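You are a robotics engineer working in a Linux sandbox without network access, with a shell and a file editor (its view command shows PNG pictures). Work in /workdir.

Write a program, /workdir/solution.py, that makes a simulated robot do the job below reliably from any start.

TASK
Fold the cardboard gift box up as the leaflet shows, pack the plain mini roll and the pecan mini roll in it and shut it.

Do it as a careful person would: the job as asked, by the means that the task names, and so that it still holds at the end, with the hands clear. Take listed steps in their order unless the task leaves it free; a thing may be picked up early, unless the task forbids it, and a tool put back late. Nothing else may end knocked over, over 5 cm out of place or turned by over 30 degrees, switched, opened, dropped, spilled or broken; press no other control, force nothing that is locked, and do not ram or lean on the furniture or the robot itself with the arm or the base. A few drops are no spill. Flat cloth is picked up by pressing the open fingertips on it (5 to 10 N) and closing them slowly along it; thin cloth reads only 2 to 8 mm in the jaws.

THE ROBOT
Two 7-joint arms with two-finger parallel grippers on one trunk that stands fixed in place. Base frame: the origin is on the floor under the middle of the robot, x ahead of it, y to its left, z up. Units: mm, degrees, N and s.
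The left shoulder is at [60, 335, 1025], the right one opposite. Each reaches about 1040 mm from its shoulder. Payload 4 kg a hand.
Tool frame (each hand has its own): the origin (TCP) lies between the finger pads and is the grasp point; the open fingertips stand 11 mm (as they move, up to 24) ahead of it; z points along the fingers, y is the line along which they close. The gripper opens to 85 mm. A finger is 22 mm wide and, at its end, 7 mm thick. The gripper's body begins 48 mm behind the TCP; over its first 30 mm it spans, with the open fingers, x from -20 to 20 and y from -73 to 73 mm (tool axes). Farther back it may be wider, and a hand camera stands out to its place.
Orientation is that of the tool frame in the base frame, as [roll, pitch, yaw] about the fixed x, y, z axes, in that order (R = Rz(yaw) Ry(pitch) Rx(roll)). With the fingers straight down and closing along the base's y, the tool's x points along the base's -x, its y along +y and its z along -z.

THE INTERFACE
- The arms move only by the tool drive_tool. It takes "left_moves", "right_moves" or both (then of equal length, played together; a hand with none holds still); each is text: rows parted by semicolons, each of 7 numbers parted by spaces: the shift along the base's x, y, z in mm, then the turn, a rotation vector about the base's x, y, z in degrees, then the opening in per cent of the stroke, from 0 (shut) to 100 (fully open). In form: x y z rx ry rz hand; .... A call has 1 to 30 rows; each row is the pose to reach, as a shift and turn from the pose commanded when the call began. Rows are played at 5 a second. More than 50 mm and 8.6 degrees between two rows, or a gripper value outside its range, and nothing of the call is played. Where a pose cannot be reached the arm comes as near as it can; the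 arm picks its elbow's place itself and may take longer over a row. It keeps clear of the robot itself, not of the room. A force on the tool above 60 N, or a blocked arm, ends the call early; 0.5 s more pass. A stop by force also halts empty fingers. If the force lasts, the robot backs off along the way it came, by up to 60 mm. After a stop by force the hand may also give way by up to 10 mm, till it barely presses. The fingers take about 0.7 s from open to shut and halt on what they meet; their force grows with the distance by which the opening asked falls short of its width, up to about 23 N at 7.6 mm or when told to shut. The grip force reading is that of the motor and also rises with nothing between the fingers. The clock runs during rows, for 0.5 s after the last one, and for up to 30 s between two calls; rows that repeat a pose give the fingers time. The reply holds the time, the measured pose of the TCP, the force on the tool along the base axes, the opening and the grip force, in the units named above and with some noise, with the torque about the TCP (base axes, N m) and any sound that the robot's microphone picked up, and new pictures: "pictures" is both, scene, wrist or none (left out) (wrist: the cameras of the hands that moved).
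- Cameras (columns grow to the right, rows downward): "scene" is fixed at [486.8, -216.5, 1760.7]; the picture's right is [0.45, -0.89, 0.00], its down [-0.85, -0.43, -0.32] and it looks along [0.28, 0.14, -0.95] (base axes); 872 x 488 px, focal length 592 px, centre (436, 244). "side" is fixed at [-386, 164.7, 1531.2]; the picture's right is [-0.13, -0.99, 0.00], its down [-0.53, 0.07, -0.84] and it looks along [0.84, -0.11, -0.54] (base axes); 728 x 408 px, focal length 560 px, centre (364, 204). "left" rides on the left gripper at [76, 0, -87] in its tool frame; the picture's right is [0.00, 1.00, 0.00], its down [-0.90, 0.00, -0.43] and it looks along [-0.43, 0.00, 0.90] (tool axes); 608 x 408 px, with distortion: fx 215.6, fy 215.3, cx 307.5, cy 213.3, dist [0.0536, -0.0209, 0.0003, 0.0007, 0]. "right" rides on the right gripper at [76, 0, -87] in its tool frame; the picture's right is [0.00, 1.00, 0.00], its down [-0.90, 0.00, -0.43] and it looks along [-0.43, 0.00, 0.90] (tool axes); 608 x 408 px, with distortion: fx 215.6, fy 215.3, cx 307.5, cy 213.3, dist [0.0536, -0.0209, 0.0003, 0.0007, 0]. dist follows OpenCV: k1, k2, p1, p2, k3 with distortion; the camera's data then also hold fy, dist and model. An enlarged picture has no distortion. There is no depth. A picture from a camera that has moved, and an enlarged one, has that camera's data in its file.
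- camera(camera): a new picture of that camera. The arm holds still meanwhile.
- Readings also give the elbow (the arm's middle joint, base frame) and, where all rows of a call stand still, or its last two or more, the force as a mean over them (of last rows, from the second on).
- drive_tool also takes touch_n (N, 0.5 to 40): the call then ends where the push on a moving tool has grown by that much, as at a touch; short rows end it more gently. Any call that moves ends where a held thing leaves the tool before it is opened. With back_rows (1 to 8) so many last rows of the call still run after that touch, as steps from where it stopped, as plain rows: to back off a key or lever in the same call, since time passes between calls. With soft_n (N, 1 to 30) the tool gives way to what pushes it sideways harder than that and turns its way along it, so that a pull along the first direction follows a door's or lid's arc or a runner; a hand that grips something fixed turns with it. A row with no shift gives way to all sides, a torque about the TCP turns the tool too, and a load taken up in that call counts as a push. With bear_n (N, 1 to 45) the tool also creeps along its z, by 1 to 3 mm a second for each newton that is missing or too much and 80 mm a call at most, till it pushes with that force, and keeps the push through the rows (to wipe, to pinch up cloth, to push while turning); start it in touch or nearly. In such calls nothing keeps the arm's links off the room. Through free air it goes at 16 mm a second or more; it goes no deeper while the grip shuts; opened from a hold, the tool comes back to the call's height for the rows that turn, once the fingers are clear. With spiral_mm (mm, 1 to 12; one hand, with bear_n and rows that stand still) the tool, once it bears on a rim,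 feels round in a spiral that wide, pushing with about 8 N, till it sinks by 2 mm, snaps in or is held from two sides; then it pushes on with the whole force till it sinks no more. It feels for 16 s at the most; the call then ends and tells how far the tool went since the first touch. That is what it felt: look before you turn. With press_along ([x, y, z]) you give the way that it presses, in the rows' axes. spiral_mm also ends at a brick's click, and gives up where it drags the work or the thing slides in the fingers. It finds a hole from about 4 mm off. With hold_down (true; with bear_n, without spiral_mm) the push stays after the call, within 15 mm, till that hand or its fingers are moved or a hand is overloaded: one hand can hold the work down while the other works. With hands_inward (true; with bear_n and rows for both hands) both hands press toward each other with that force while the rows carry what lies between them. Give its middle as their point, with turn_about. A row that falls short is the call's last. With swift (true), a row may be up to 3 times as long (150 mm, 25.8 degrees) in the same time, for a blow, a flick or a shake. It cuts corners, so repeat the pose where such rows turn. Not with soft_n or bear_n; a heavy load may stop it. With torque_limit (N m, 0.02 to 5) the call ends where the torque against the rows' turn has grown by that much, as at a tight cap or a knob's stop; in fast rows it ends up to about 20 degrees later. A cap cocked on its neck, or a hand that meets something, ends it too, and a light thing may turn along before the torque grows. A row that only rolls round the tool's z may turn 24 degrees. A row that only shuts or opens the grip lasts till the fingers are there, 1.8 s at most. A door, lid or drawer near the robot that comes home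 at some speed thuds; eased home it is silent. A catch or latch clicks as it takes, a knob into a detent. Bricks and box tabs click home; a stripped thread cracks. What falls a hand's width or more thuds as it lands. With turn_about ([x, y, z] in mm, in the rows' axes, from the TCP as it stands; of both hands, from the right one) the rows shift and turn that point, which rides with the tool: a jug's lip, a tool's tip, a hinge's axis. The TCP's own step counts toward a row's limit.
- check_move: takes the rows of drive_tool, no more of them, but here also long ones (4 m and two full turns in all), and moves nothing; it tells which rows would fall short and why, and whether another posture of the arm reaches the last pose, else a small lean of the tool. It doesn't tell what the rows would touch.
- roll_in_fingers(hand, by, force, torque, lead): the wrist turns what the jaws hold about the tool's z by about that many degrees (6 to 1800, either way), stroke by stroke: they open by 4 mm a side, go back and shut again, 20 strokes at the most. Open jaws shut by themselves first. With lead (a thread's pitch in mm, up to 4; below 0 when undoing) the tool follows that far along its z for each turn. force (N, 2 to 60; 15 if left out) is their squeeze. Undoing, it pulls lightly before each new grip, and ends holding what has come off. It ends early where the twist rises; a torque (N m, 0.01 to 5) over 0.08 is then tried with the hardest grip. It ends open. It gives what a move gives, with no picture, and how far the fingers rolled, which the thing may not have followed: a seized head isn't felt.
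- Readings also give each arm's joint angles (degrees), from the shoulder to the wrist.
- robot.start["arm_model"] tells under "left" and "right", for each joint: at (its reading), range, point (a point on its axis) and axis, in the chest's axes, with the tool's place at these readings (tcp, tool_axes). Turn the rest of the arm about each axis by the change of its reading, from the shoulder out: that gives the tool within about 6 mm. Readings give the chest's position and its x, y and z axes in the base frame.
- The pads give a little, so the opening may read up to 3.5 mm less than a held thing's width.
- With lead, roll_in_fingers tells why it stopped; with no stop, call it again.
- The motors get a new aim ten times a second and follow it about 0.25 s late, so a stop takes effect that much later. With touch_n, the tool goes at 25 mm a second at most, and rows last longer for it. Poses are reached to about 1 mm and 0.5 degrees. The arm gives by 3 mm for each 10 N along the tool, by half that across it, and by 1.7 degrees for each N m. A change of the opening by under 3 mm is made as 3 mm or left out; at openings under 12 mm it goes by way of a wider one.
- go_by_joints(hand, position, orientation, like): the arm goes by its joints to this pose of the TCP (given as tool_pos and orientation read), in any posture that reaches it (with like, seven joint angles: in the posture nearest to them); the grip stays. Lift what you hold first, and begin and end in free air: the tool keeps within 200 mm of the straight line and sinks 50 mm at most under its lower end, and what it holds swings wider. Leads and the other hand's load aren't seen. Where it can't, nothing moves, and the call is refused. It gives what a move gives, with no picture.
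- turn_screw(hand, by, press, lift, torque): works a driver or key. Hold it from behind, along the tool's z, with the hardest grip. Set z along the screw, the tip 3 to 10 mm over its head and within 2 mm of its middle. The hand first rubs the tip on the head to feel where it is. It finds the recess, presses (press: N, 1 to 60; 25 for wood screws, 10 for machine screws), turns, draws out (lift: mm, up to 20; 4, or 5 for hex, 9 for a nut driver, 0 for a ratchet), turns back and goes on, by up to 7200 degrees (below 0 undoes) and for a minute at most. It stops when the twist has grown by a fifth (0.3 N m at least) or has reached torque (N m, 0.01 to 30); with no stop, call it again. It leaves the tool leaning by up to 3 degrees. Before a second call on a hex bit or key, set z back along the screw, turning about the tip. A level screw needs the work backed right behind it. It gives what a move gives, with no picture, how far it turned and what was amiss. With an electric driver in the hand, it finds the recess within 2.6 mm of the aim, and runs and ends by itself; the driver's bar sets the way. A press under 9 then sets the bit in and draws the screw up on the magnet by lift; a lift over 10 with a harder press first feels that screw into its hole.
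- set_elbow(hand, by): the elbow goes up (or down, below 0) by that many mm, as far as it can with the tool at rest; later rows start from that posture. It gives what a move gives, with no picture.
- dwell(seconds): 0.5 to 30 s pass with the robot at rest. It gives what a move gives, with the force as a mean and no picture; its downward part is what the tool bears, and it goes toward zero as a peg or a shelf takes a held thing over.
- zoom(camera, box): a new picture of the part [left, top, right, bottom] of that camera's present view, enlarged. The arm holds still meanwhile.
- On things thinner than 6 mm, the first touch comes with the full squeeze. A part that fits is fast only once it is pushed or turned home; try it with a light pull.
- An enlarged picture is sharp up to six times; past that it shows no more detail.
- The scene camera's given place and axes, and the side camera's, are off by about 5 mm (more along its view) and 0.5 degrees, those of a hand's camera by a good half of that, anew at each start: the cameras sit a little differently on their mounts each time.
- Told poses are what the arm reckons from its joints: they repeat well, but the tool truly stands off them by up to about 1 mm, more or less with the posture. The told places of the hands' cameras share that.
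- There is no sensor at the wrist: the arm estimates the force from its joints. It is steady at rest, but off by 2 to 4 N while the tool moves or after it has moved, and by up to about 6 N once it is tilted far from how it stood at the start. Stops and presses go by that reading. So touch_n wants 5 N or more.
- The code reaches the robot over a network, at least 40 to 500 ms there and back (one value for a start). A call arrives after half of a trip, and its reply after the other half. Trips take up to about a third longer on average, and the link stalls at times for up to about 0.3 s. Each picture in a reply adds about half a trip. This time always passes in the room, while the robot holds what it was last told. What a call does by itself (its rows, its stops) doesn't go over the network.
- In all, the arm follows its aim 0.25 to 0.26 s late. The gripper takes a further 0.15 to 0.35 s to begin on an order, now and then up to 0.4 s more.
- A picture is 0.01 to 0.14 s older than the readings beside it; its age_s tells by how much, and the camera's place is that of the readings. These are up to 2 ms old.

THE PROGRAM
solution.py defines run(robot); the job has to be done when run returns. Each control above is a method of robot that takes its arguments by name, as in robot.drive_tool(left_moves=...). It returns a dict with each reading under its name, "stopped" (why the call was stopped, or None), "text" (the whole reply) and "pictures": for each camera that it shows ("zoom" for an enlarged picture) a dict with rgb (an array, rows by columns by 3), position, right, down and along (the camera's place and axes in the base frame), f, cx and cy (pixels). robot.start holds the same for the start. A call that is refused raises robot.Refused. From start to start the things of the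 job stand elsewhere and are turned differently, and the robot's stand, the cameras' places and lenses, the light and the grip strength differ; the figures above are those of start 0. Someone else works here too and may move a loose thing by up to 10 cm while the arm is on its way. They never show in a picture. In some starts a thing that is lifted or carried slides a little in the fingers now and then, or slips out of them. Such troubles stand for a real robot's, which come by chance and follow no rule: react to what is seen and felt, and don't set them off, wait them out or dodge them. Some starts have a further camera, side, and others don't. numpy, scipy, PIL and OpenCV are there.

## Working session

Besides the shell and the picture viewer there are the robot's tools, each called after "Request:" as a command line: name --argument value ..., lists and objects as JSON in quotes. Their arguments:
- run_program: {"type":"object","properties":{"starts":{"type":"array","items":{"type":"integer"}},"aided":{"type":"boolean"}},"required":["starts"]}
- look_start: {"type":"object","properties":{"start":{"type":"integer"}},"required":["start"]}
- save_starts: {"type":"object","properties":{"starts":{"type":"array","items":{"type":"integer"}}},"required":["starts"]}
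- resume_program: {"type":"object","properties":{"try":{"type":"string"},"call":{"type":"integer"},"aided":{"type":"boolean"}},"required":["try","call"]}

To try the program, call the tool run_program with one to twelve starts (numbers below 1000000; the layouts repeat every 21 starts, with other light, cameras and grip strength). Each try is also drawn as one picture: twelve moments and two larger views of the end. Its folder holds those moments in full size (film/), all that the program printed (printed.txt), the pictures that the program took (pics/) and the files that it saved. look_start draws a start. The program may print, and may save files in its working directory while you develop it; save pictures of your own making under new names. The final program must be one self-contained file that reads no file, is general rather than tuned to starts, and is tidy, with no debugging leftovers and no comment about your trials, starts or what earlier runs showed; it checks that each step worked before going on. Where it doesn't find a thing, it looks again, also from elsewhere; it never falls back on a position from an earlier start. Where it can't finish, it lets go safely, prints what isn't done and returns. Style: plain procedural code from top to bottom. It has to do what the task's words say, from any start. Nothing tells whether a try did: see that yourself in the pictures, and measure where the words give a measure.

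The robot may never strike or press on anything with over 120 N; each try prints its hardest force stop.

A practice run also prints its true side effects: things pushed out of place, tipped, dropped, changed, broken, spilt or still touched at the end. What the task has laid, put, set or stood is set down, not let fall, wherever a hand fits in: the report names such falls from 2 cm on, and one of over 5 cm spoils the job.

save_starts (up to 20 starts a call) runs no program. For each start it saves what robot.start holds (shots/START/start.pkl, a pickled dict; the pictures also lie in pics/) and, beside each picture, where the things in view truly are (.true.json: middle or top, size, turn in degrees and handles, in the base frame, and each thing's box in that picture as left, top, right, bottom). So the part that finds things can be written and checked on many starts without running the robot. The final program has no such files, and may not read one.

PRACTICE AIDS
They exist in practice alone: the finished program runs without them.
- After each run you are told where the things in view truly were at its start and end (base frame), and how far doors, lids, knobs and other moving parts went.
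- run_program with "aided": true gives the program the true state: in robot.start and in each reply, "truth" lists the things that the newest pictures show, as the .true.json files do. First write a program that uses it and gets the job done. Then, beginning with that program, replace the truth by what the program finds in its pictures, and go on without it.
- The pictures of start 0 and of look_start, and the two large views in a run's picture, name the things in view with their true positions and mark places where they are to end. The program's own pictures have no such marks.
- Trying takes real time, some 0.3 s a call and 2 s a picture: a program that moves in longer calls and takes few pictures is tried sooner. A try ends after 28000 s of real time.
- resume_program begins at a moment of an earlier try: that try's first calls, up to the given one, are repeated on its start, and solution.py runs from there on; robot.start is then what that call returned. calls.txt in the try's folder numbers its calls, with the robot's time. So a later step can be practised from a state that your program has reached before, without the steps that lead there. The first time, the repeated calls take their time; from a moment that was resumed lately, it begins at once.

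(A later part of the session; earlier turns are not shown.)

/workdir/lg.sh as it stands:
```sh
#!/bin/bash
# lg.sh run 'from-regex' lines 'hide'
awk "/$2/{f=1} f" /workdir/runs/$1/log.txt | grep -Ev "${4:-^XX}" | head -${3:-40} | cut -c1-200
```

```bash
cd /workdir && for r in 088_start22 088_start27 088_start40 088_start28 088_start35 087_start22 087_start35; do echo "## $r"; ./lg.sh $r '== lock' 60 'glance|PLAN' | awk '/^SEEN/{n++; if(n==2){print; exit}; next} {print}' | head -13 | cut -c1-190; done
```

```text
## 088_start22
== lock the front wall
== lock the front wall
stroke #331 | r[-41. -66.  99.] e[-0.6  0.2  0.4] F[-1.  -1.5 -1.2] w48.4 | box[-0.  1.  1.] y0 t0 IW=54 WT=4 LFE=89 FW=88 RFE=89
stroke #332 | r[-40. -48.  70.] e[-0.4  0.9  1.5] F[-0.6  0.2  4.6] w49.1 | box[1. 1. 1.] y0 t0 WT=11 IW=91 FW=90 RFE=90
stroke #333 | r[-40. -49.  50.] e[0.1 0.2 5.1] F[-1.3 -2.6 10.4] w27.7 | box[1. 1. 1.] y0 t0 WT=15 IW=127
stroke #334 | r[-39. -58.  43.] e[ 0.5 -1.1  4. ] F[ 0.7 -1.4  9.2] w9.4 | box[1. 1. 1.] y0 t0 WT=55 IW=124 RS=87
    STOP stopped in row 2 (right hand): the held thing left the tool; the commanded pose is now the measured 
press #351 | l[ 65. -52.  50.] e[1.3 1.3 1.1] F[-0.2  7.2  3.9] w0.0 | r[-41. -59.  46.] e[-0.8 -1.5  0. ] F[-3.2 -2.4 -0.5] w13.7 | box[ 8. -8.  2.] y-8 t1 WT=64 IW=113 BW=-1
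shut #354 | l[ 65. -49.  49.] e[2.2 4.1 0.4] F[1.1 9.3 2.1] w0.0 | r[-40. -61.  45.] e[-0.1 -3.6 25.9] F[-15.5 -17.1  53.9] w10.9 | box[ 7. -7.  2.] y-6 t0 IW=115
loose #356 | l[ 63. -54.  49.] e[ 0.1 -0.8 -0.1] F[-0.5  1.5  0.7] w0.0 | r[-40. -64.  46.] e[ 0.2 -3.4  0.4] F[-2.4  1.2  1.9] w12.1 | box[  7. -12.   2.] y-7 t0 WT=56 IW=120
press #367 | l[ 64. -51.  76.] e[ 3.4  2.7 18.1] F[-3.1 12.4 29.9] w0.0 | r[-40. -59.  45.] e[ 0.2 -1.9 -0.3] F[-1.  -3.8  0.1] w12.9 | box[2. 0. 5.] y0 t4 WT=71 IW=106
    heard: click, click
shut #370 | l[ 65. -48.  68.] e[ 4.5  5.3 10.4] F[ 1.5 11.9 16.3] w0.0 | r[-39. -60.  44.] e[ 0.6 -2.9 24.4] F[-11.  -14.3  50.4] w10.1 | box[ 4. -4.  2.] y-3 t1 WT=84 IW=97 RS=89
## 088_start27
== lock the front wall
== lock the front wall
stroke #349 | l[-40. -65.  98.] e[ 0.1  0.4 -0.4] F[ 1.3 -0.5  2.3] w48.1 | box[-1.  1.  1.] y0 t0 IW=58 WT=4 LFE=89 FW=86 RFE=89
stroke #350 | l[-40. -49.  70.] e[-0.3 -0.   1. ] F[-0.3 -0.1  4.7] w48.5 | box[-1.  1.  1.] y0 t0 WT=11 IW=93 FW=90 RFE=90
stroke #351 | l[-40. -48.  50.] e[-0.   1.1  4.4] F[ 2.7 -0.7  9.9] w28.5 | box[-1.  1.  1.] y0 t0 WT=13 IW=128
stroke #352 | l[-40. -57.  44.] e[-0.1  0.4  5. ] F[ 3.8  0.  12.2] w11.8 | box[-1.  1.  1.] y0 t0 WT=48 IW=125
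press #367 | r[ 64. -56.  77.] e[-3.9 -1.  18.5] F[ 7.4  3.9 28.3] w0.0 | l[-40. -56.  45.] e[-0.2  0.1 -0.4] F[ 1.  -0.8 -0.7] w13.7 | box[-1.  0.  1.] y0 t0 WT=74 IW=98 FW=89 LS=88 RS=88
    heard: click, click
shut #370 | r[ 63. -54.  76.] e[-4.8  0.3 17.8] F[ 3.3  4.  24.8] w0.0 | l[-41. -56.  44.] e[-1.1 -0.3 24.7] F[ 11.7 -11.1  35.3] w9.6 | box[-1.  1.  2.] y-1 t0 WT=82 FW=90
loose #372 | r[ 63. -56.  76.] e[-4.7 -1.1 17.6] F[ 3.7  2.  25.3] w0.0 | l[-40. -56.  44.] e[ 0.3 -0.1  0.5] F[1.3 1.5 1.5] w13.3 | box[-1.  1.  3.] y-1 t1 WT=84 IW=95
SEEN #384 [ 626.    1. -165.] [ 0.5 -0.9  0. ] FW 90/89 WT 86/85 IW 94/94
## 088_start40
== lock the front wall
== lock the front wall
stroke #466 | l[-40. -66.  98.] e[-0.  -0.5 -0.3] F[ 0.9 -1.3  2.4] w48.3 | box[-0. -2.  1.] y0 t0 IW=56 WT=4 LFE=89 FW=87 RFE=89
stroke #467 | l[-41. -49.  70.] e[-1.   0.4  1.2] F[0.2 0.2 3.6] w49.7 | box[-0. -2.  1.] y0 t0 IW=90 WT=11 LFE=91 FW=90
stroke #468 | l[-41. -50.  52.] e[-0.9 -0.4  7. ] F[ 0.1 -0.5  6.7] w29.9 | box[-0. -2.  1.] y0 t0 WT=16 IW=121 RFE=91
stroke #469 | l[-41. -55.  45.] e[-0.5  2.   5.3] F[ 1.3 -0.6 10.3] w18.9 | box[-0. -2.  1.] y0 t0 WT=35 IW=125 LS=87
    STOP stopped in row 3 (left hand): the held thing left the tool; the commanded pose is now the measured o
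press #485 | r[ 62. -50.  76.] e[-4.2  1.6 15.2] F[ 2.8  2.2 18.6] w0.0 | l[-40. -57.  44.] e[-0.4 -0.9 -0.4] F[-0.9  0.1  0.1] w11.5 | box[-2.  0.  2.] y0 t0 WT=71 IW=105 RS=88 LS=88 BW=-0
    heard: click, click
shut #488 | r[ 61. -50.  76.] e[-4.7  2.1 15. ] F[ 0.7  2.5 17.7] w0.0 | l[-42. -57.  36.] e[-2.5 -0.4 17.1] F[ 3.4 -8.6 25.2] w9.7 | box[-1.  1.  2.] y0 t1 IW=100 WT=81
loose #490 | r[ 61. -50.  76.] e[-4.7  1.6 15.4] F[ 1.   2.5 18.6] w0.0 | l[-43. -57.  37.] e[-0.7 -0.3  0.3] F[-0.4  0.6  0.6] w12.4 | box[-1.  1.  2.] y0 t0 IW=98
SEEN #501 [ 675.  172. -134.] [2.  1.1 0.6] FW 90/90 WT 86/81 IW 94/98
## 088_start28
== lock the front wall
== lock the front wall
stroke #329 | l[ 41. -66.  98.] e[ 0.9 -0.5 -0.6] F[ 1.  -1.5  1.4] w48.0 | box[-1. -0.  1.] y0 t0 IW=56 WT=4 RFE=89 FW=87 LFE=89
stroke #330 | l[ 40. -48.  70.] e[0.2 0.6 0.7] F[0.4 0.2 5.5] w48.8 | box[-1. -0.  1.] y0 t0 RFE=90 WT=11 IW=93 FW=90
stroke #331 | l[ 40. -49.  49.] e[0.  0.7 4. ] F[1.6 0.2 9. ] w28.8 | box[-1. -0.  1.] y0 t0 IW=127 WT=14
stroke #332 | l[ 40. -58.  41.] e[-0.1 -1.2  1.9] F[ 2.2 -0.6  7.5] w9.2 | box[-1. -0.  1.] y0 t0 WT=58 IW=121 RS=88
press #349 | r[-63. -52.  52.] e[-0.8  0.   0.4] F[ 1.2  0.7 -0.4] w0.0 | l[ 41. -57.  45.] e[ 0.5 -0.1 -0.3] F[ 1.3 -0.2  0.6] w14.4 | box[-11.  -7.   2.] y10 t0 WT=64 IW=114 LS=88
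shut #352 | r[-64. -48.  52.] e[-1.8  3.7  0.1] F[-0.5  5.2  0.4] w0.0 | l[ 38. -61.  35.] e[-1.8 -3.6 15.6] F[  5.6 -10.7  36.1] w10.8 | box[-7. -6.  2.] y6 t0 IW=116
loose #354 | r[-63. -52.  52.] e[-0.6  0.   0.4] F[-1.8 -1.5  0.2] w0.0 | l[ 38. -65.  35.] e[ 0.  -4.1  0.1] F[0.7 1.1 1.3] w14.0 | box[ -6. -12.   2.] y5 t0 IW=114 WT=59
press #366 | r[-64. -52.  49.] e[-0.2 -0.6  0.2] F[ 1.2 -0.5  2.9] w0.0 | l[ 40. -57.  45.] e[ 0.4 -0.3 -0.4] F[ 1.8 -0.6  0.3] w14.4 | box[-10.  -7.   4.] y10 t1 WT=63
shut #369 | r[-64. -48.  48.] e[-0.8  3.1 -0.7] F[-1.6  5.4 -1.2] w0.0 | l[ 38. -61.  34.] e[-1.7 -3.7 14.9] F[  6.7 -10.5  34.8] w10.8 | box[-7. -6.  2.] y6 t0 IW=117
loose #371 | r[-64. -52.  49.] e[-0.  -0.5  0. ] F[-0.5  0.5 -0.3] w0.0 | l[ 39. -65.  34.] e[ 0.9 -4.1  0.3] F[ 0.3  0.1 -0.1] w14.0 | box[ -5. -12.   2.] y5 t0 IW=115 WT=59
press #383 | r[-64. -51.  49.] e[-0.6  0.   0.1] F[-1.7  0.3  0.7] w0.0 | l[ 40. -58.  44.] e[ 0.4 -0.7 -0.8] F[ 1.4 -0.4 -0.3] w14.4 | box[-10.  -7.   2.] y9 t0 WT=64 IW=113
## 088_start35
== lock the front wall
== lock the front wall
stroke #320 | r[-40. -65.  98.] e[-0.5  0.6 -0.3] F[-1.2 -0.8 -0.3] w48.0 | box[-1. -1.  1.] y0 t0 IW=54 WT=4 LFE=89 FW=88 RFE=89
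stroke #321 | r[-40. -47.  70.] e[-0.1  1.6  1. ] F[ 0.6 -0.2  2.4] w49.2 | box[ 0. -1.  1.] y0 t0 WT=12 IW=91 FW=90
stroke #322 | r[-40. -49.  49.] e[-0.5  0.3  3.9] F[-0.  -3.9  7.3] w29.2 | box[ 0. -1.  1.] y0 t0 IW=127 WT=14
stroke #323 | r[-40. -55.  42.] e[0.1 1.7 2.4] F[ 0.2 -2.1  5.2] w16.4 | box[ 0. -1.  1.] y0 t0 IW=124 WT=42 RS=87
press #340 | l[ 64. -51.  50.] e[ 0.5 -0.1 -1.1] F[ 1.2 -2.5 -0.2] w0.0 | r[-40. -56.  45.] e[-0.2  1.2 -0.3] F[-0.5 -1.3 -0.1] w14.4 | box[12. -7.  2.] y-11 t0 WT=65 IW=113 RS=88 LS=88 BW=-
shut #343 | l[ 65. -48.  50.] e[ 1.4  2.5 -1.2] F[ 1.5  2.2 -0.9] w0.0 | r[-38. -59.  32.] e[ 2.1 -1.8 12.3] F[-2.4 -8.9 25.1] w11.6 | box[ 9. -6.  2.] y-7 t0 IW=115
loose #345 | l[ 64. -51.  51.] e[ 0.7 -0.2 -0.9] F[ 1.8 -1.1 -0.5] w0.0 | r[-38. -61.  32.] e[-0.6 -1.7  0.4] F[-1.2 -0.7 -1.1] w14.0 | box[ 8. -9.  2.] y-7 t0 IW=118 WT=59
press #357 | l[ 62. -51.  49.] e[-0.5 -0.  -0.4] F[ 1.1 -1.3 -0.7] w0.0 | r[-40. -56.  45.] e[ 0.1  1.  -0.4] F[-1.  -1.6 -2.4] w14.0 | box[11. -7.  6.] y-10 t3 IW=114 WT=65
shut #360 | l[ 63. -47.  47.] e[ 0.5  3.6 -1.7] F[ 0.6  3.6 -2.9] w0.0 | r[-38. -59.  32.] e[ 2.2 -1.9 12.2] F[-4.  -9.1 24. ] w11.2 | box[ 9. -6.  2.] y-6 t1 IW=118 WT=62
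loose #362 | l[ 63. -51.  49.] e[0.2 0.1 0.1] F[ 0.6 -0.6 -1. ] w0.0 | r[-37. -60.  32.] e[ 0.3 -0.8  0.3] F[-0.1 -1.6 -1.5] w13.6 | box[11. -9.  2.] y-8 t0 WT=60
press #374 | l[ 62. -51.  49.] e[-0.2  0.1 -0.3] F[ 0.2 -0.4 -1.7] w0.0 | r[-40. -57.  45.] e[-0.3  0.5 -0.4] F[-0.7 -0.7 -1.3] w14.0 | box[13. -8.  5.] y-11 t2 IW=114 WT=65
## 087_start22
== lock the front wall
== lock the front wall
stroke #332 | r[-40. -66.  99.] e[0.2 0.3 0. ] F[-1.3  1.1 -0.5] w48.4 | box[-1.  1.  1.] y0 t0 IW=54 WT=4 LFE=89 FW=88 RFE=89
stroke #333 | r[-39. -49.  71.] e[1.2 0.4 1.6] F[-0.1 -0.9  3.9] w49.1 | box[-1.  1.  1.] y0 t0 WT=11 IW=91 FW=90 RFE=90
stroke #334 | r[-39. -49.  51.] e[1.3 0.1 5.9] F[-2.  -2.7 13. ] w26.9 | box[-1.  1.  1.] y0 t0 WT=18 IW=125
stroke #335 | r[-39. -58.  44.] e[ 1.5 -0.7  4.7] F[-0.5 -2.9 10.3] w9.8 | box[-0.  1.  1.] y0 t0 WT=54 RS=87
press #349 | l[ 64. -50.  78.] e[ 1.3  0.  16.9] F[-4.2  7.9 27.7] w0.0 | r[-39. -56.  44.] e[1.  1.5 4.3] F[ 0.2 -0.2 -1.1] w13.7 | box[-1.  2.  2.] y0 t1 WT=73 IW=100 FW=89 LS=88
    heard: click, click
shut #353 | l[ 65. -50.  76.] e[ 2.3  0.6 15.3] F[-0.6  7.7 23.8] w0.0 | r[-39. -56.  43.] e[ 1.2  0.8 23.3] F[-12.2 -10.1  46.2] w9.8 | box[1. 3. 2.] y0 t1 WT=91 FW=90 IW=90 RS=89
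loose #355 | l[ 65. -52.  76.] e[ 2.2 -1.4 15.2] F[-0.8  5.3 22.7] w0.0 | r[-39. -56.  43.] e[-0.2  0.1  0.2] F[-2.1  1.2 -0.6] w13.3 | box[2. 3. 4.] y0 t2 BW=-1
SEEN #367 [453.  27.  -2.] [ 0.9 -1.7 -0.3] RS 84/89 FW 90/89 WT 86/90 IW 94/89
## 087_start35
== lock the front wall
== lock the front wall
stroke #321 | r[-40. -66.  99.] e[-0.1  0.3  0.2] F[-1.  -1.7 -1.3] w48.4 | box[-0. -1.  1.] y0 t0 IW=56 WT=4 LFE=89 FW=86 RFE=89
stroke #322 | r[-40. -48.  71.] e[-0.2  0.8  1.7] F[-0.3 -0.4  1.7] w49.2 | box[-0. -1.  1.] y0 t0 WT=11 IW=91 FW=90 RFE=90
stroke #323 | r[-40. -50.  49.] e[ 0.3 -0.3  3.9] F[ 0.  -2.5  8.6] w28.0 | box[-0. -1.  1.] y0 t0 IW=128 WT=14
stroke #324 | r[-39. -57.  41.] e[ 0.6 -0.3  2. ] F[ 0.1 -3.1  4.1] w12.8 | box[-0. -1.  1.] y0 t0 IW=124 WT=49 RS=87
press #338 | l[ 63. -52.  78.] e[ 0.4 -2.1 16.3] F[ 0.3  2.  24. ] w0.0 | r[-40. -58.  39.] e[0.2 0.1 0. ] F[ 0.9 -2.1 -1.4] w11.6 | box[-1. -2.  2.] y0 t0 IW=106 WT=71 LS=88 RS=88 BW=-0
    STOP stopped in row 1 (right hand): the held thing left the tool; the commanded pose is now the measured 
shut #343 | l[ 64. -48.  60.] e[ 1.   2.4 -1.7] F[ 3.   3.4 -0.9] w0.0 | r[-38. -61.  32.] e[ 2.1 -2.8 12.3] F[-3.2 -8.8 27.4] w10.8 | box[ 5. -7.  2.] y-5 t1 IW=114 WT=66
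loose #345 | l[ 63. -51.  60.] e[ 0.3 -0.4 -1. ] F[ 2.2 -1.3  0.1] w0.0 | r[-39. -65.  32.] e[-0.6 -4.   0.2] F[-1.   1.1 -1.2] w12.0 | box[  3. -11.   2.] y-3 t0 WT=62
shut #349 | l[ 63. -46.  57.] e[ 0.2  4.  -4.2] F[ 1.7  5.9 -2. ] w0.0 | r[-38. -62.  32.] e[ 2.3 -3.4 12.6] F[-2.8 -9.6 28.5] w10.4 | box[ 3. -7.  2.] y-3 t1 IW=118
loose #351 | l[ 63. -50.  60.] e[ 0.1 -0.3 -1.2] F[ 2.4 -0.4  0.2] w0.0 | r[-38. -66.  32.] e[ 0.1 -4.1  0.5] F[ 0.1  0.9 -1.6] w14.0 | box[  2. -12.   2.] y-2 t0 IW=114 WT=60
shut #355 | l[ 63. -46.  58.] e[ 0.3  3.7 -3.7] F[ 1.5  5.1 -2.7] w0.0 | r[-38. -62.  31.] e[ 2.1 -3.4 11.5] F[-1.4 -9.2 25.2] w10.4 | box[ 2. -7.  2.] y-3 t1 IW=118 WT=61
```

```bash
cd /workdir && for r in 088_start22 088_start27 088_start40 088_start28 088_start35 087_start22 087_start35; do echo "## $r"; ./lg.sh $r '== lock' 80 'PLAN' | grep -E 'glance|^press' | cut -c1-60 | tr '\n' ';' | cut -c1-700; echo; done; for r in 088_start24 088_start25 088_start28; do echo "## $r";  ./lg.sh $r '== lock' 200 'glance|^press|^shut|^loose' | tail -22 | cut -c1-180; done
```

```text
## 088_start22
  glance l [-0.4 -2.4 -0.3];  glance l [ 0.7 -1.2 -0.6];  glance r [ 0.2 -1.1 -0.5];  glance l [-0.   0.3 -0.1];press #351 | l[ 65. -52.  50.] e[1.3 1.3 1.1] F[-0.2  7.2  3;  glance l [-0.6 -0.9 -0.1];press #367 | l[ 64. -51.  76.] e[ 3.4  2.7 18.1] F[-3.1 12.4;  glance l [-1.2 -1.1 -1. ];  glance l [ 0.6 -2.7 -0.6];  glance r [1.2 0.6 0.1];  glance l [-1.4 -1.4 -0.6];  glance r [ 0.1 -0.4 -0.3];  glance l [-1.6  0.8 -0.5];  glance r [ 0.1 -0.9 -0.3];  glance l [-1.4  1.1 -0.3];  glance r [-1.1 -0.4 -0.3];  glance r [-0.3 -0.4 -0.4];  glance r [-0.8 -0.6 -0.3];

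## 088_start27
  glance l [-0.2 -1.1 -0.1];  glance r [-0.2 -0.9 -0.5];  glance l [-0.1 -1.   0.3];  glance r [-0.2 -0.1  0.3];press #367 | r[ 64. -56.  77.] e[-3.9 -1.  18.5] F[ 7.4  3.9;  glance r [1.4 0.1 0.2];  glance l [-0.8 -2.2  0.2];  glance l [ 0.6 -0.6  0.2];  glance r [-0.5 -1.4  0.3];  glance l [-0.1 -1.1 -0.2];  glance r [ 0.5  0.3 -0.6];  glance l [-0.1 -0.4  0.1];  glance r [ 0.   0.5 -0.2];  glance l [-0.3  0.1  0.2];

## 088_start40
  glance l [-0.2  1.4  0.1];  glance r [ 0.2  0.4 -0.1];  glance l [ 0.2  1.5 -0.2];  glance r [-0.   0.4  0.3];press #485 | r[ 62. -50.  76.] e[-4.2  1.6 15.2] F[ 2.8  2.2;  glance l [0.7 1.1 0.1];  glance l [1.7 0.9 0.3];  glance l [-1.6  1.  -0.1];  glance r [ 0.  -0.6  0.3];  glance l [-1.2 -1.  -0.1];  glance l [-0.8 -1.2 -0.1];  glance l [-1.3 -0.7  0.1];  glance r [-0.7 -1.8 -0.1];  glance l [-1.2 -0.7  0. ];  glance r [-0.3 -1.1 -0. ];  glance l [-0.9 -0.9  0.1];

## 088_start28
  glance l [-1.4 -0.  -0.1];  glance r [-0.7 -1.  -0. ];  glance l [ 1.   0.2 -0. ];  glance r [-0.2  1.   0.4];press #349 | r[-63. -52.  52.] e[-0.8  0.   0.4] F[ 1.2  0.7;  glance r [-1.   1.6 -0. ];press #366 | r[-64. -52.  49.] e[-0.2 -0.6  0.2] F[ 1.2 -0.5;  glance r [-1.   2.  -0.2];press #383 | r[-64. -51.  49.] e[-0.6  0.   0.1] F[-1.7  0.3;  glance r [-1.2  1.8  0.4];press #400 | r[-62. -51.  49.] e[ 0.6  0.2 -0.1] F[ 0.1  0.8;  glance r [-0.8 -1.2 -0.2];  glance l [ 0.7  7.9 -0.2];  glance r [-1.  -1.1 -0.4];  glance l [-0.2  8.  -0.1];  glance l [ 0.5 -1.8 -0.9];  glance r [-0.2 -1.3 -0.2];  glance l [ 0.   9.1 -0.2];

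## 088_start35
  glance l [ 0.8  1.8 -0.2];  glance l [ 0.   2.2 -0.2];  glance r [ 0.9  0.5 -0.1];  glance l [-0.1  1.1  0.1];press #340 | l[ 64. -51.  50.] e[ 0.5 -0.1 -1.1] F[ 1.2 -2.5;  glance l [-0.9  0.7  0.5];press #357 | l[ 62. -51.  49.] e[-0.5 -0.  -0.4] F[ 1.1 -1.3;  glance l [-1.1  0.7  0.1];press #374 | l[ 62. -51.  49.] e[-0.2  0.1 -0.3] F[ 0.2 -0.4;  glance l [-2.1 -0.1  0.1];press #391 | l[ 64. -54.  50.] e[0.1 0.3 0.7] F[ 0.2  1.6 -0;

## 087_start22
  glance l [-0.5 -2.3 -0.4];  glance l [ 0.6 -1.2 -0.8];  glance r [ 0.8 -1.2 -0.6];  glance l [ 1.  -2.  -0.4];press #349 | l[ 64. -50.  78.] e[ 1.3  0.  16.9] F[-4.2  7.9;  glance l [-1.8 -1.5 -1. ];  glance l [ 1.4 -2.7 -0.4];  glance r [ 1.4 -0.2 -0.1];  glance l [-1.8 -2.1 -0.4];  glance l [ 0.1 -3.3 -0.1];  glance r [-1.3  0.6 -0.5];  glance l [ 1.6 -0.1 -0. ];  glance r [-1.2  0.6 -0.4];  glance l [1.7 0.4 0. ];  glance l [ 0.8  0.5 -0.9];  glance r [0.5 2.  0.1];  glance l [ 1.2  0.4 -0.2];  glance r [ 0.3  1.6 -0.8];  glance l [ 0.3 -0.6 -0.6];  glance r [ 1.   1.5 -0.3];  glance l [ 0.2  0.2 -0.5];

## 087_start35
  glance l [0.8 1.7 0. ];  glance l [ 0.1  2.7 -0.2];  glance r [0.2 0.7 0.1];  glance l [ 0.9  1.2 -0.3];press #338 | l[ 63. -52.  78.] e[ 0.4 -2.1 16.3] F[ 0.3  2. ;  glance l [-0.3  2.6 -0.1];  glance r [-0.2  4.  -0.1];  glance l [-0.2  2.3 -0.2];  glance r [-0.2  0.3 -0.3];  glance l [ 0.   2.4 -0.1];  glance r [0.5 0.6 0. ];

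## 088_start24
== lock the front wall
PLAN 6.2 [2.3 0.  1.1 2.7] left [575. 125.] 135 slide
SEEN #296 [576. 125. 134.] [-0.4 -0.9 -0.1] 
== lock the front wall
PLAN 3.9 [0.  0.  1.1 2.7] left [576. 125.] 134 
stroke #313 | l[ 40. -66.  97.] e[-0.1 -0.7 -1.4] F[ 1.8 -0.1  1.5] w48.3 | box[-0. -0.  1.] y0 t0 IW=57 WT=4 RFE=89 FW=87 LFE=89
stroke #314 | l[ 39. -49.  69.] e[-0.7  0.2 -0. ] F[3.7 0.3 2.6] w49.2 | box[-0. -0.  1.] y0 t0 WT=11 RFE=90 IW=94 FW=90 LFE=90
stroke #315 | l[ 38. -49.  47.] e[-2.  -0.2  1.3] F[ 2.6 -1.   6.9] w28.1 | box[-0. -0.  1.] y0 t0 IW=127 WT=18 LS=86
stroke #316 | l[ 38. -59.  40.] e[-2.2 -1.7  1. ] F[ 1.8 -3.5  5.5] w9.2 | box[-0. -0.  1.] y0 t0 IW=124 WT=55 RS=87 LS=87
Could not lock the front wall: test.
    heard: thud, thud
  agreement 0.00 left
  agreement 0.00 left
  agreement 0.00 right
  agreement 0.00 left
Giving up: the carton is not to be recognised. Not done: raise the back wall; fold in the left wing; fold in the right wing; fold in the flap; pack the plain roll; pack the pecan r
## 088_start25
== lock the front wall
PLAN 5.2 [2.4 0.  0.  2.7] left [525.   0.] -135 slide
SEEN #308 [ 524.    1. -135.] [-0.  -0.1 -0. ] 
== lock the front wall
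PLAN 2.7 [0.  0.  0.  2.7] left [524.   1.] -135 
stroke #322 | l[-40. -66.  99.] e[ 0.2 -0.2  0.1] F[ 0.3 -2.3  0.1] w47.6 | box[-0. -0.  1.] y0 t0 IW=56 WT=4 LFE=89 FW=86 RFE=89
stroke #323 | l[-40. -49.  71.] e[-0.2 -0.4  1.9] F[-0.2 -0.4  4. ] w48.8 | box[-0. -0.  1.] y0 t0 WT=11 IW=89 LFE=91 FW=90 RFE=90
stroke #324 | l[-40. -49.  52.] e[-0.2  0.1  6.5] F[ 0.8 -4.2 11.9] w29.6 | box[-1. -1.  1.] y0 t0 WT=17 IW=120
stroke #325 | l[-40. -55.  44.] e[-0.2  1.7  4.5] F[0.8 1.1 8. ] w17.2 | box[-1. -1.  1.] y0 t0 WT=38 IW=125 LS=87
Could not lock the front wall: test.
  agreement 0.00 left
  agreement 0.00 right
  agreement 0.00 right
  agreement 0.00 right
Giving up: the carton is not to be recognised. Not done: raise the back wall; fold in the left wing; fold in the right wing; fold in the flap; pack the plain roll; pack the pecan r
## 088_start28
PLAN 0.1 [0.1 0.  0. ] left [420.  24.] -173 
stroke #430 | l[-24. -41. 108.] e[ 0.7 -0.1 -0.4] F[ 0.4 -1.4  0.1] w42.0 | box[-0. -9.  1.] y0 t0 LBE=86 IW=70 WT=36 LFE=87 FW=52 LS=86 RS=86 RFE=87 LW=1
stroke #431 | l[-25. -61.  98.] e[ 0.2  0.6 -0.1] F[-0.   1.6  1.5] w14.8 | box[-0. -9.  1.] y0 t0
Could not bend the inner wall: the fingers missed the front wall.
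SEEN #442 [ 422.   15. -174.] [-1.5 -1.9 -0. ] FW 37/51 WT 84/36 IW 20/70
== bend the inner wall
PLAN 0.5 [0.5 0.  0. ] left [422.  15.] -174 
stroke #458 | l[-26. -41. 109.] e[-0.7  0.2  0.2] F[ 0.8 -1.2  1.3] w42.4 | box[ 0. -8.  1.] y0 t0
stroke #459 | l[-26. -61.  98.] e[-0.6  0.4  0.1] F[ 0.3  0.3 -0.1] w15.2 | box[ 0. -8.  1.] y0 t0
Could not bend the inner wall: the fingers missed the front wall.
SEEN #471 [ 422.    5. -174.] [-1.4 -2.1 -0. ] FW 37/51 WT 83/36 IW 21/70
== bend the inner wall
PLAN 2.1 [2.1 0.  0. ] left [425.  25.] 180 slide
SEEN #488 [426.  27. 180.] [-1.1 -2.4 -0.1] FW 35/51 WT 87/36 IW 18/70
== bend the inner wall
PLAN 0.0 [0. 0. 0.] left [426.  27.] 180 
stroke #503 | l[ 26. -42. 108.] e[ 0.5 -0.9 -0.4] F[ 0.7 -2.1  0.3] w42.0 | box[-1. -9.  1.] y0 t0 FW=51
stroke #504 | l[ 26. -63.  98.] e[ 0.7 -1.  -0.1] F[1.2 2.5 0.7] w14.8 | box[-1. -9.  1.] y0 t0
Could not bend the inner wall: the fingers missed the front wall.
SEEN #516 [427.  20. 180.] [-1.7 -2.8  0.1] FW 34/51 WT 86/36 IW 18/70
== bend the inner wall
Giving up: the hands cannot bend the inner wall. Not done: bend the inner wall; lock the front wall; raise the back wall; fold in the left wing; fold in the right wing; fold in the
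```

```bash
cd /workdir && grep -n "drive(" lib/*.py; cat ed.py; cat fake.py; cat dbg.py; cat all.sh sum.sh
```

```text
lib/a_base.py:217:def drive(paths, openings=None, step=45.0, swing=8.0, may_stop=False, **options):
lib/a_base.py:263:    return drive({hand: poses}, None if opening is None else {hand: opening}, **options)
def edit(path,*pairs):
    s=open(path).read()
    for a,b in pairs:
        assert a in s,(path,a)
        s=s.replace(a,b)
    open(path,'w').write(s)
def cut(path,a,b,new):
    s=open(path).read(); i=s.index(a); j=s.index(b,i) if b else len(s)
    open(path,'w').write(s[:i]+new+s[j:])
import sys,pickle,runpy,time,numpy as np,os
from scipy.spatial.transform import Rotation as Rot
class Fake:
    class Refused(Exception): pass
    def __init__(s,n):
        s.start=pickle.load(open(f'/workdir/shots/{n}/start.pkl','rb')); s.r={k:v for k,v in s.start.items() if k!='pictures'}; s.n=0; s.t=0
        s.r['text']=''; s.r['stopped']=None
        import glob,json
        T={t['name']:t for f in glob.glob(f'/workdir/shots/{n}/pics/*.true.json') for t in (lambda d:d if isinstance(d,list) else d.get('things',d))(json.load(open(f)))}
        s.rolls={k:T[k+' mini roll'] for k in('plain','pecan')}
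        for h in ('left','right'): s.r[h+'_elbow']=[0,0,3000]
    def drive_tool(s,**kw):
        s.n+=1
        for h in ('left','right'):
            if h+'_moves' in kw:
                R=np.array([[float(x) for x in r.split()] for r in kw[h+'_moves'].split(';')]); assert len(R)<=30
                A=np.vstack([np.zeros(7),R]); assert np.linalg.norm(np.diff(A[:,:3],axis=0),axis=1).max()<50
                Q=Rot.from_rotvec(A[:,3:6],degrees=True); assert np.degrees((Q[1:]*Q[:-1].inv()).magnitude()).max()<8.6
                assert 0<=R[:,6].min() and R[:,6].max()<=100
                s.r[h+'_tool_pos']=list(s.r[h+'_tool_pos']+R[-1,:3]); s.r[h+'_orientation']=list((Q[-1]*Rot.from_euler('xyz',s.r[h+'_orientation'],degrees=True)).as_euler('xyz',degrees=True))
                s.r[h+'_grip_width']=max(3,R[-1,6]*.85); k=len(R); s.r[h+'_grip_force']=3
        follow(s)
        s.t+=k*.2+.8; s.r['time']=s.t
        return dict(s.r)
    def dwell(s,seconds): s.t+=seconds; return dict(s.r)
    def camera(s,camera): return {'text':'','stopped':None,'pictures':{camera:render(s,camera)}}
    def set_elbow(s,**kw): return dict(s.r)
LAY={0:(560.8,26.2,11.6),1:(534,-49,59.2),2:(637,271,52.1),3:(614,179,-163.4),4:(583,-18,-170.3),5:(642,236,158.4),6:(546,-10,-107.1),7:(532,-80,37.2),8:(606,230,-175.5),9:(453,-201,-27.8),10:(529,321,42.2),11:(402,-216,151.4),12:(559,88,93),13:(612,59,28.8),14:(439,-251,37.6),15:(645,218,-157),16:(577.8,218.5,-132.1),17:(582,95,68.8),18:(488,153,57.6),19:(697,270,47.4),20:(571,162,12.1)}

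import cv2
def follow(s):
    for h,p in G['state']['loads'].items():
        m=G['shift'](*s.r[h+'_tool_pos']); m[:3,:3]=Rot.from_euler('xyz',s.r[h+'_orientation'],degrees=True).as_matrix()
        s.R[s.held]=m@p
def render(s,c):
    S=G['state']; carry=G['carry']; p={k:v for k,v in s.start['pictures'][c].items() if k not in('dist','fy')}
    if c in('left','right'):
        m=G['measured'](c); p['position']=carry(m,(76,0,-87)); p['right'],p['down'],p['along']=np.array([[0,1,0],[-.902,0,-.431],[-.431,0,.902]])@m[:3,:3].T
    A=np.array([p['right'],p['down'],p['along']]); im=np.zeros_like(p['rgb']); im[:]=(90,60,40); T=np.array([72,90,104.])
    def col(a,b,l=1): return tuple(np.clip(T*l*np.exp([a,0,b]),0,255))
    def poly(P,colour):
        L=(P-p['position'])@A.T; out=[]
        for a,b in zip(L,np.roll(L,-1,0)):
            if a[2]>20: out.append(a)
            if (a[2]>20)!=(b[2]>20): out.append(a+(b-a)*(20-a[2])/(b[2]-a[2]))
        if len(out)>2:
            L=np.array(out); cv2.fillConvexPoly(im,cv2.convexHull(np.rint((p['f']*L[:,:2]/L[:,2:]+(p['cx'],p['cy']))*16).astype(np.int32)),colour,8,4)
    poly(s.table,col(0,0)); Lf=carry(s.leaflet,G['LEAFLET']); poly(Lf[[0,1,4,3]],col(.22,-.25,1.6)); poly(Lf[[1,2,5,4]],col(.22,-.25,1.6))
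    poly(carry(s.board,[(-160,-35,0),(160,-35,0),(160,35,0),(-160,35,0)]),col(.45,-.7,.9))
    for n in G['PANELS']:
        for z in(0,3): poly(carry(S['box'] if S['lenses'] else s.box,G['outline'](n,S['folds'],z)),col(.27,-.42,1.6))
    for n,p_ in S['packed'].items(): s.R[n]=S['box']@p_
    for n,R in s.R.items():
        for a in np.radians(np.arange(0,360,15)):
            if R[:3,:3]@(0,np.cos(a+.13),np.sin(a+.13))@(p['position']-R[:3,3])>0:
                for x0,x1,cc in((-62,62,col(.64,-1)),(-15,15,col(.25,-.29,1.8) if n=='plain' else col(0,-.62,.8))):
                    poly(carry(R,[(x,21*np.cos(b),19*np.sin(b)) for x,b in((x0,a),(x1,a),(x1,a+.27),(x0,a+.27))]),cc)
    return {**p,'rgb':im}
if __name__=='__main__':
    os.chdir('/tmp')
    for n in map(int,sys.argv[1:]):
        G={}; exec(compile(open(os.environ.get('SOL','/workdir/solution.py')).read(),'solution.py','exec'),G)
        G['say']=G['keep']=lambda *a:None; G['print']=print; G['truth']=lambda:{}
        r=Fake(n); t=time.time(); G['as_view']=G.get('_as_view',G['as_view']); S=G['state']
        G['begin'](r); G['map_room']([G['as_view'](p,c) for c,p in r.start['pictures'].items()])
        r.box=G['flat_pose'](*LAY[n]); r.leaflet=G['flat_pose'](*S['leaflet']); r.table=np.c_[cv2.boxPoints(cv2.minAreaRect(G['MAP'][S['inside']>0][:,:2].astype(np.float32))),[740]*4]
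        r.R={k:G['shift'](z=27)@G['flat_pose'](*q['centre'][:2],q['yaw']) for k,q in r.rolls.items()}
        r.board=r.R['plain']@G['shift'](z=-19); r.board[:2,3]=(r.R['plain']+r.R['pecan'])[:2,3]/2
        pu=G['pick_up']
        def pick_up(n,*a): r.held=n; return pu(n,*a)
        G['pick_up']=pick_up; G['run'](r)
        S.pop('robot'); pickle.dump((S,r.__dict__),open('/tmp/end%d.pkl'%n,'wb'))
        print('start',n,'calls',r.n,'sim',round(r.t),'cpu %.1f'%(time.time()-t))
"""load the end state of a dry run"""
import sys,os,pickle; sys.path.insert(0,'/workdir'); import fake; os.chdir('/tmp')
exec(open('/workdir/solution.py').read()); fake.G=globals(); say=keep=lambda *a:None; truth=lambda:{}; import builtins; print=builtins.print; as_view=_as_view
def end(n):
    S,d=pickle.load(open('/tmp/end%d.pkl'%n,'rb')); r=fake.Fake.__new__(fake.Fake); r.__dict__=d; state.clear(); state.update(S,robot=r)
#!/bin/bash
# dry run of solution.py on layouts; compact summary
cd /workdir; L=${@:-$(seq 0 20)}; cp ${SRC:-solution.py} /tmp/sol_all.py
echo $L | tr ' ' '\n' | SOL=/tmp/sol_all.py OMP_NUM_THREADS=1 OPENBLAS_NUM_THREADS=1 xargs -P2 -I{} sh -c 'nice -n 19 python fake.py {} > /tmp/f{}.txt 2>&1'
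./sum.sh $L
#!/bin/bash
for n in ${@:-$(seq 0 20)}; do echo "$n slides $(grep -c 'slide$' /tmp/f$n.txt) worst $(grep ^PLAN /tmp/f$n.txt | grep -v slide | cut -d' ' -f2 | sort -n | tail -1) $(tail -1 /tmp/f$n.txt | cut -d' ' -f3- | cut -c1-100) $(grep -E 'Could|Giving' /tmp/f$n.txt | cut -c1-100 | uniq | head -3 | tr '\n' ' ')"; done
```

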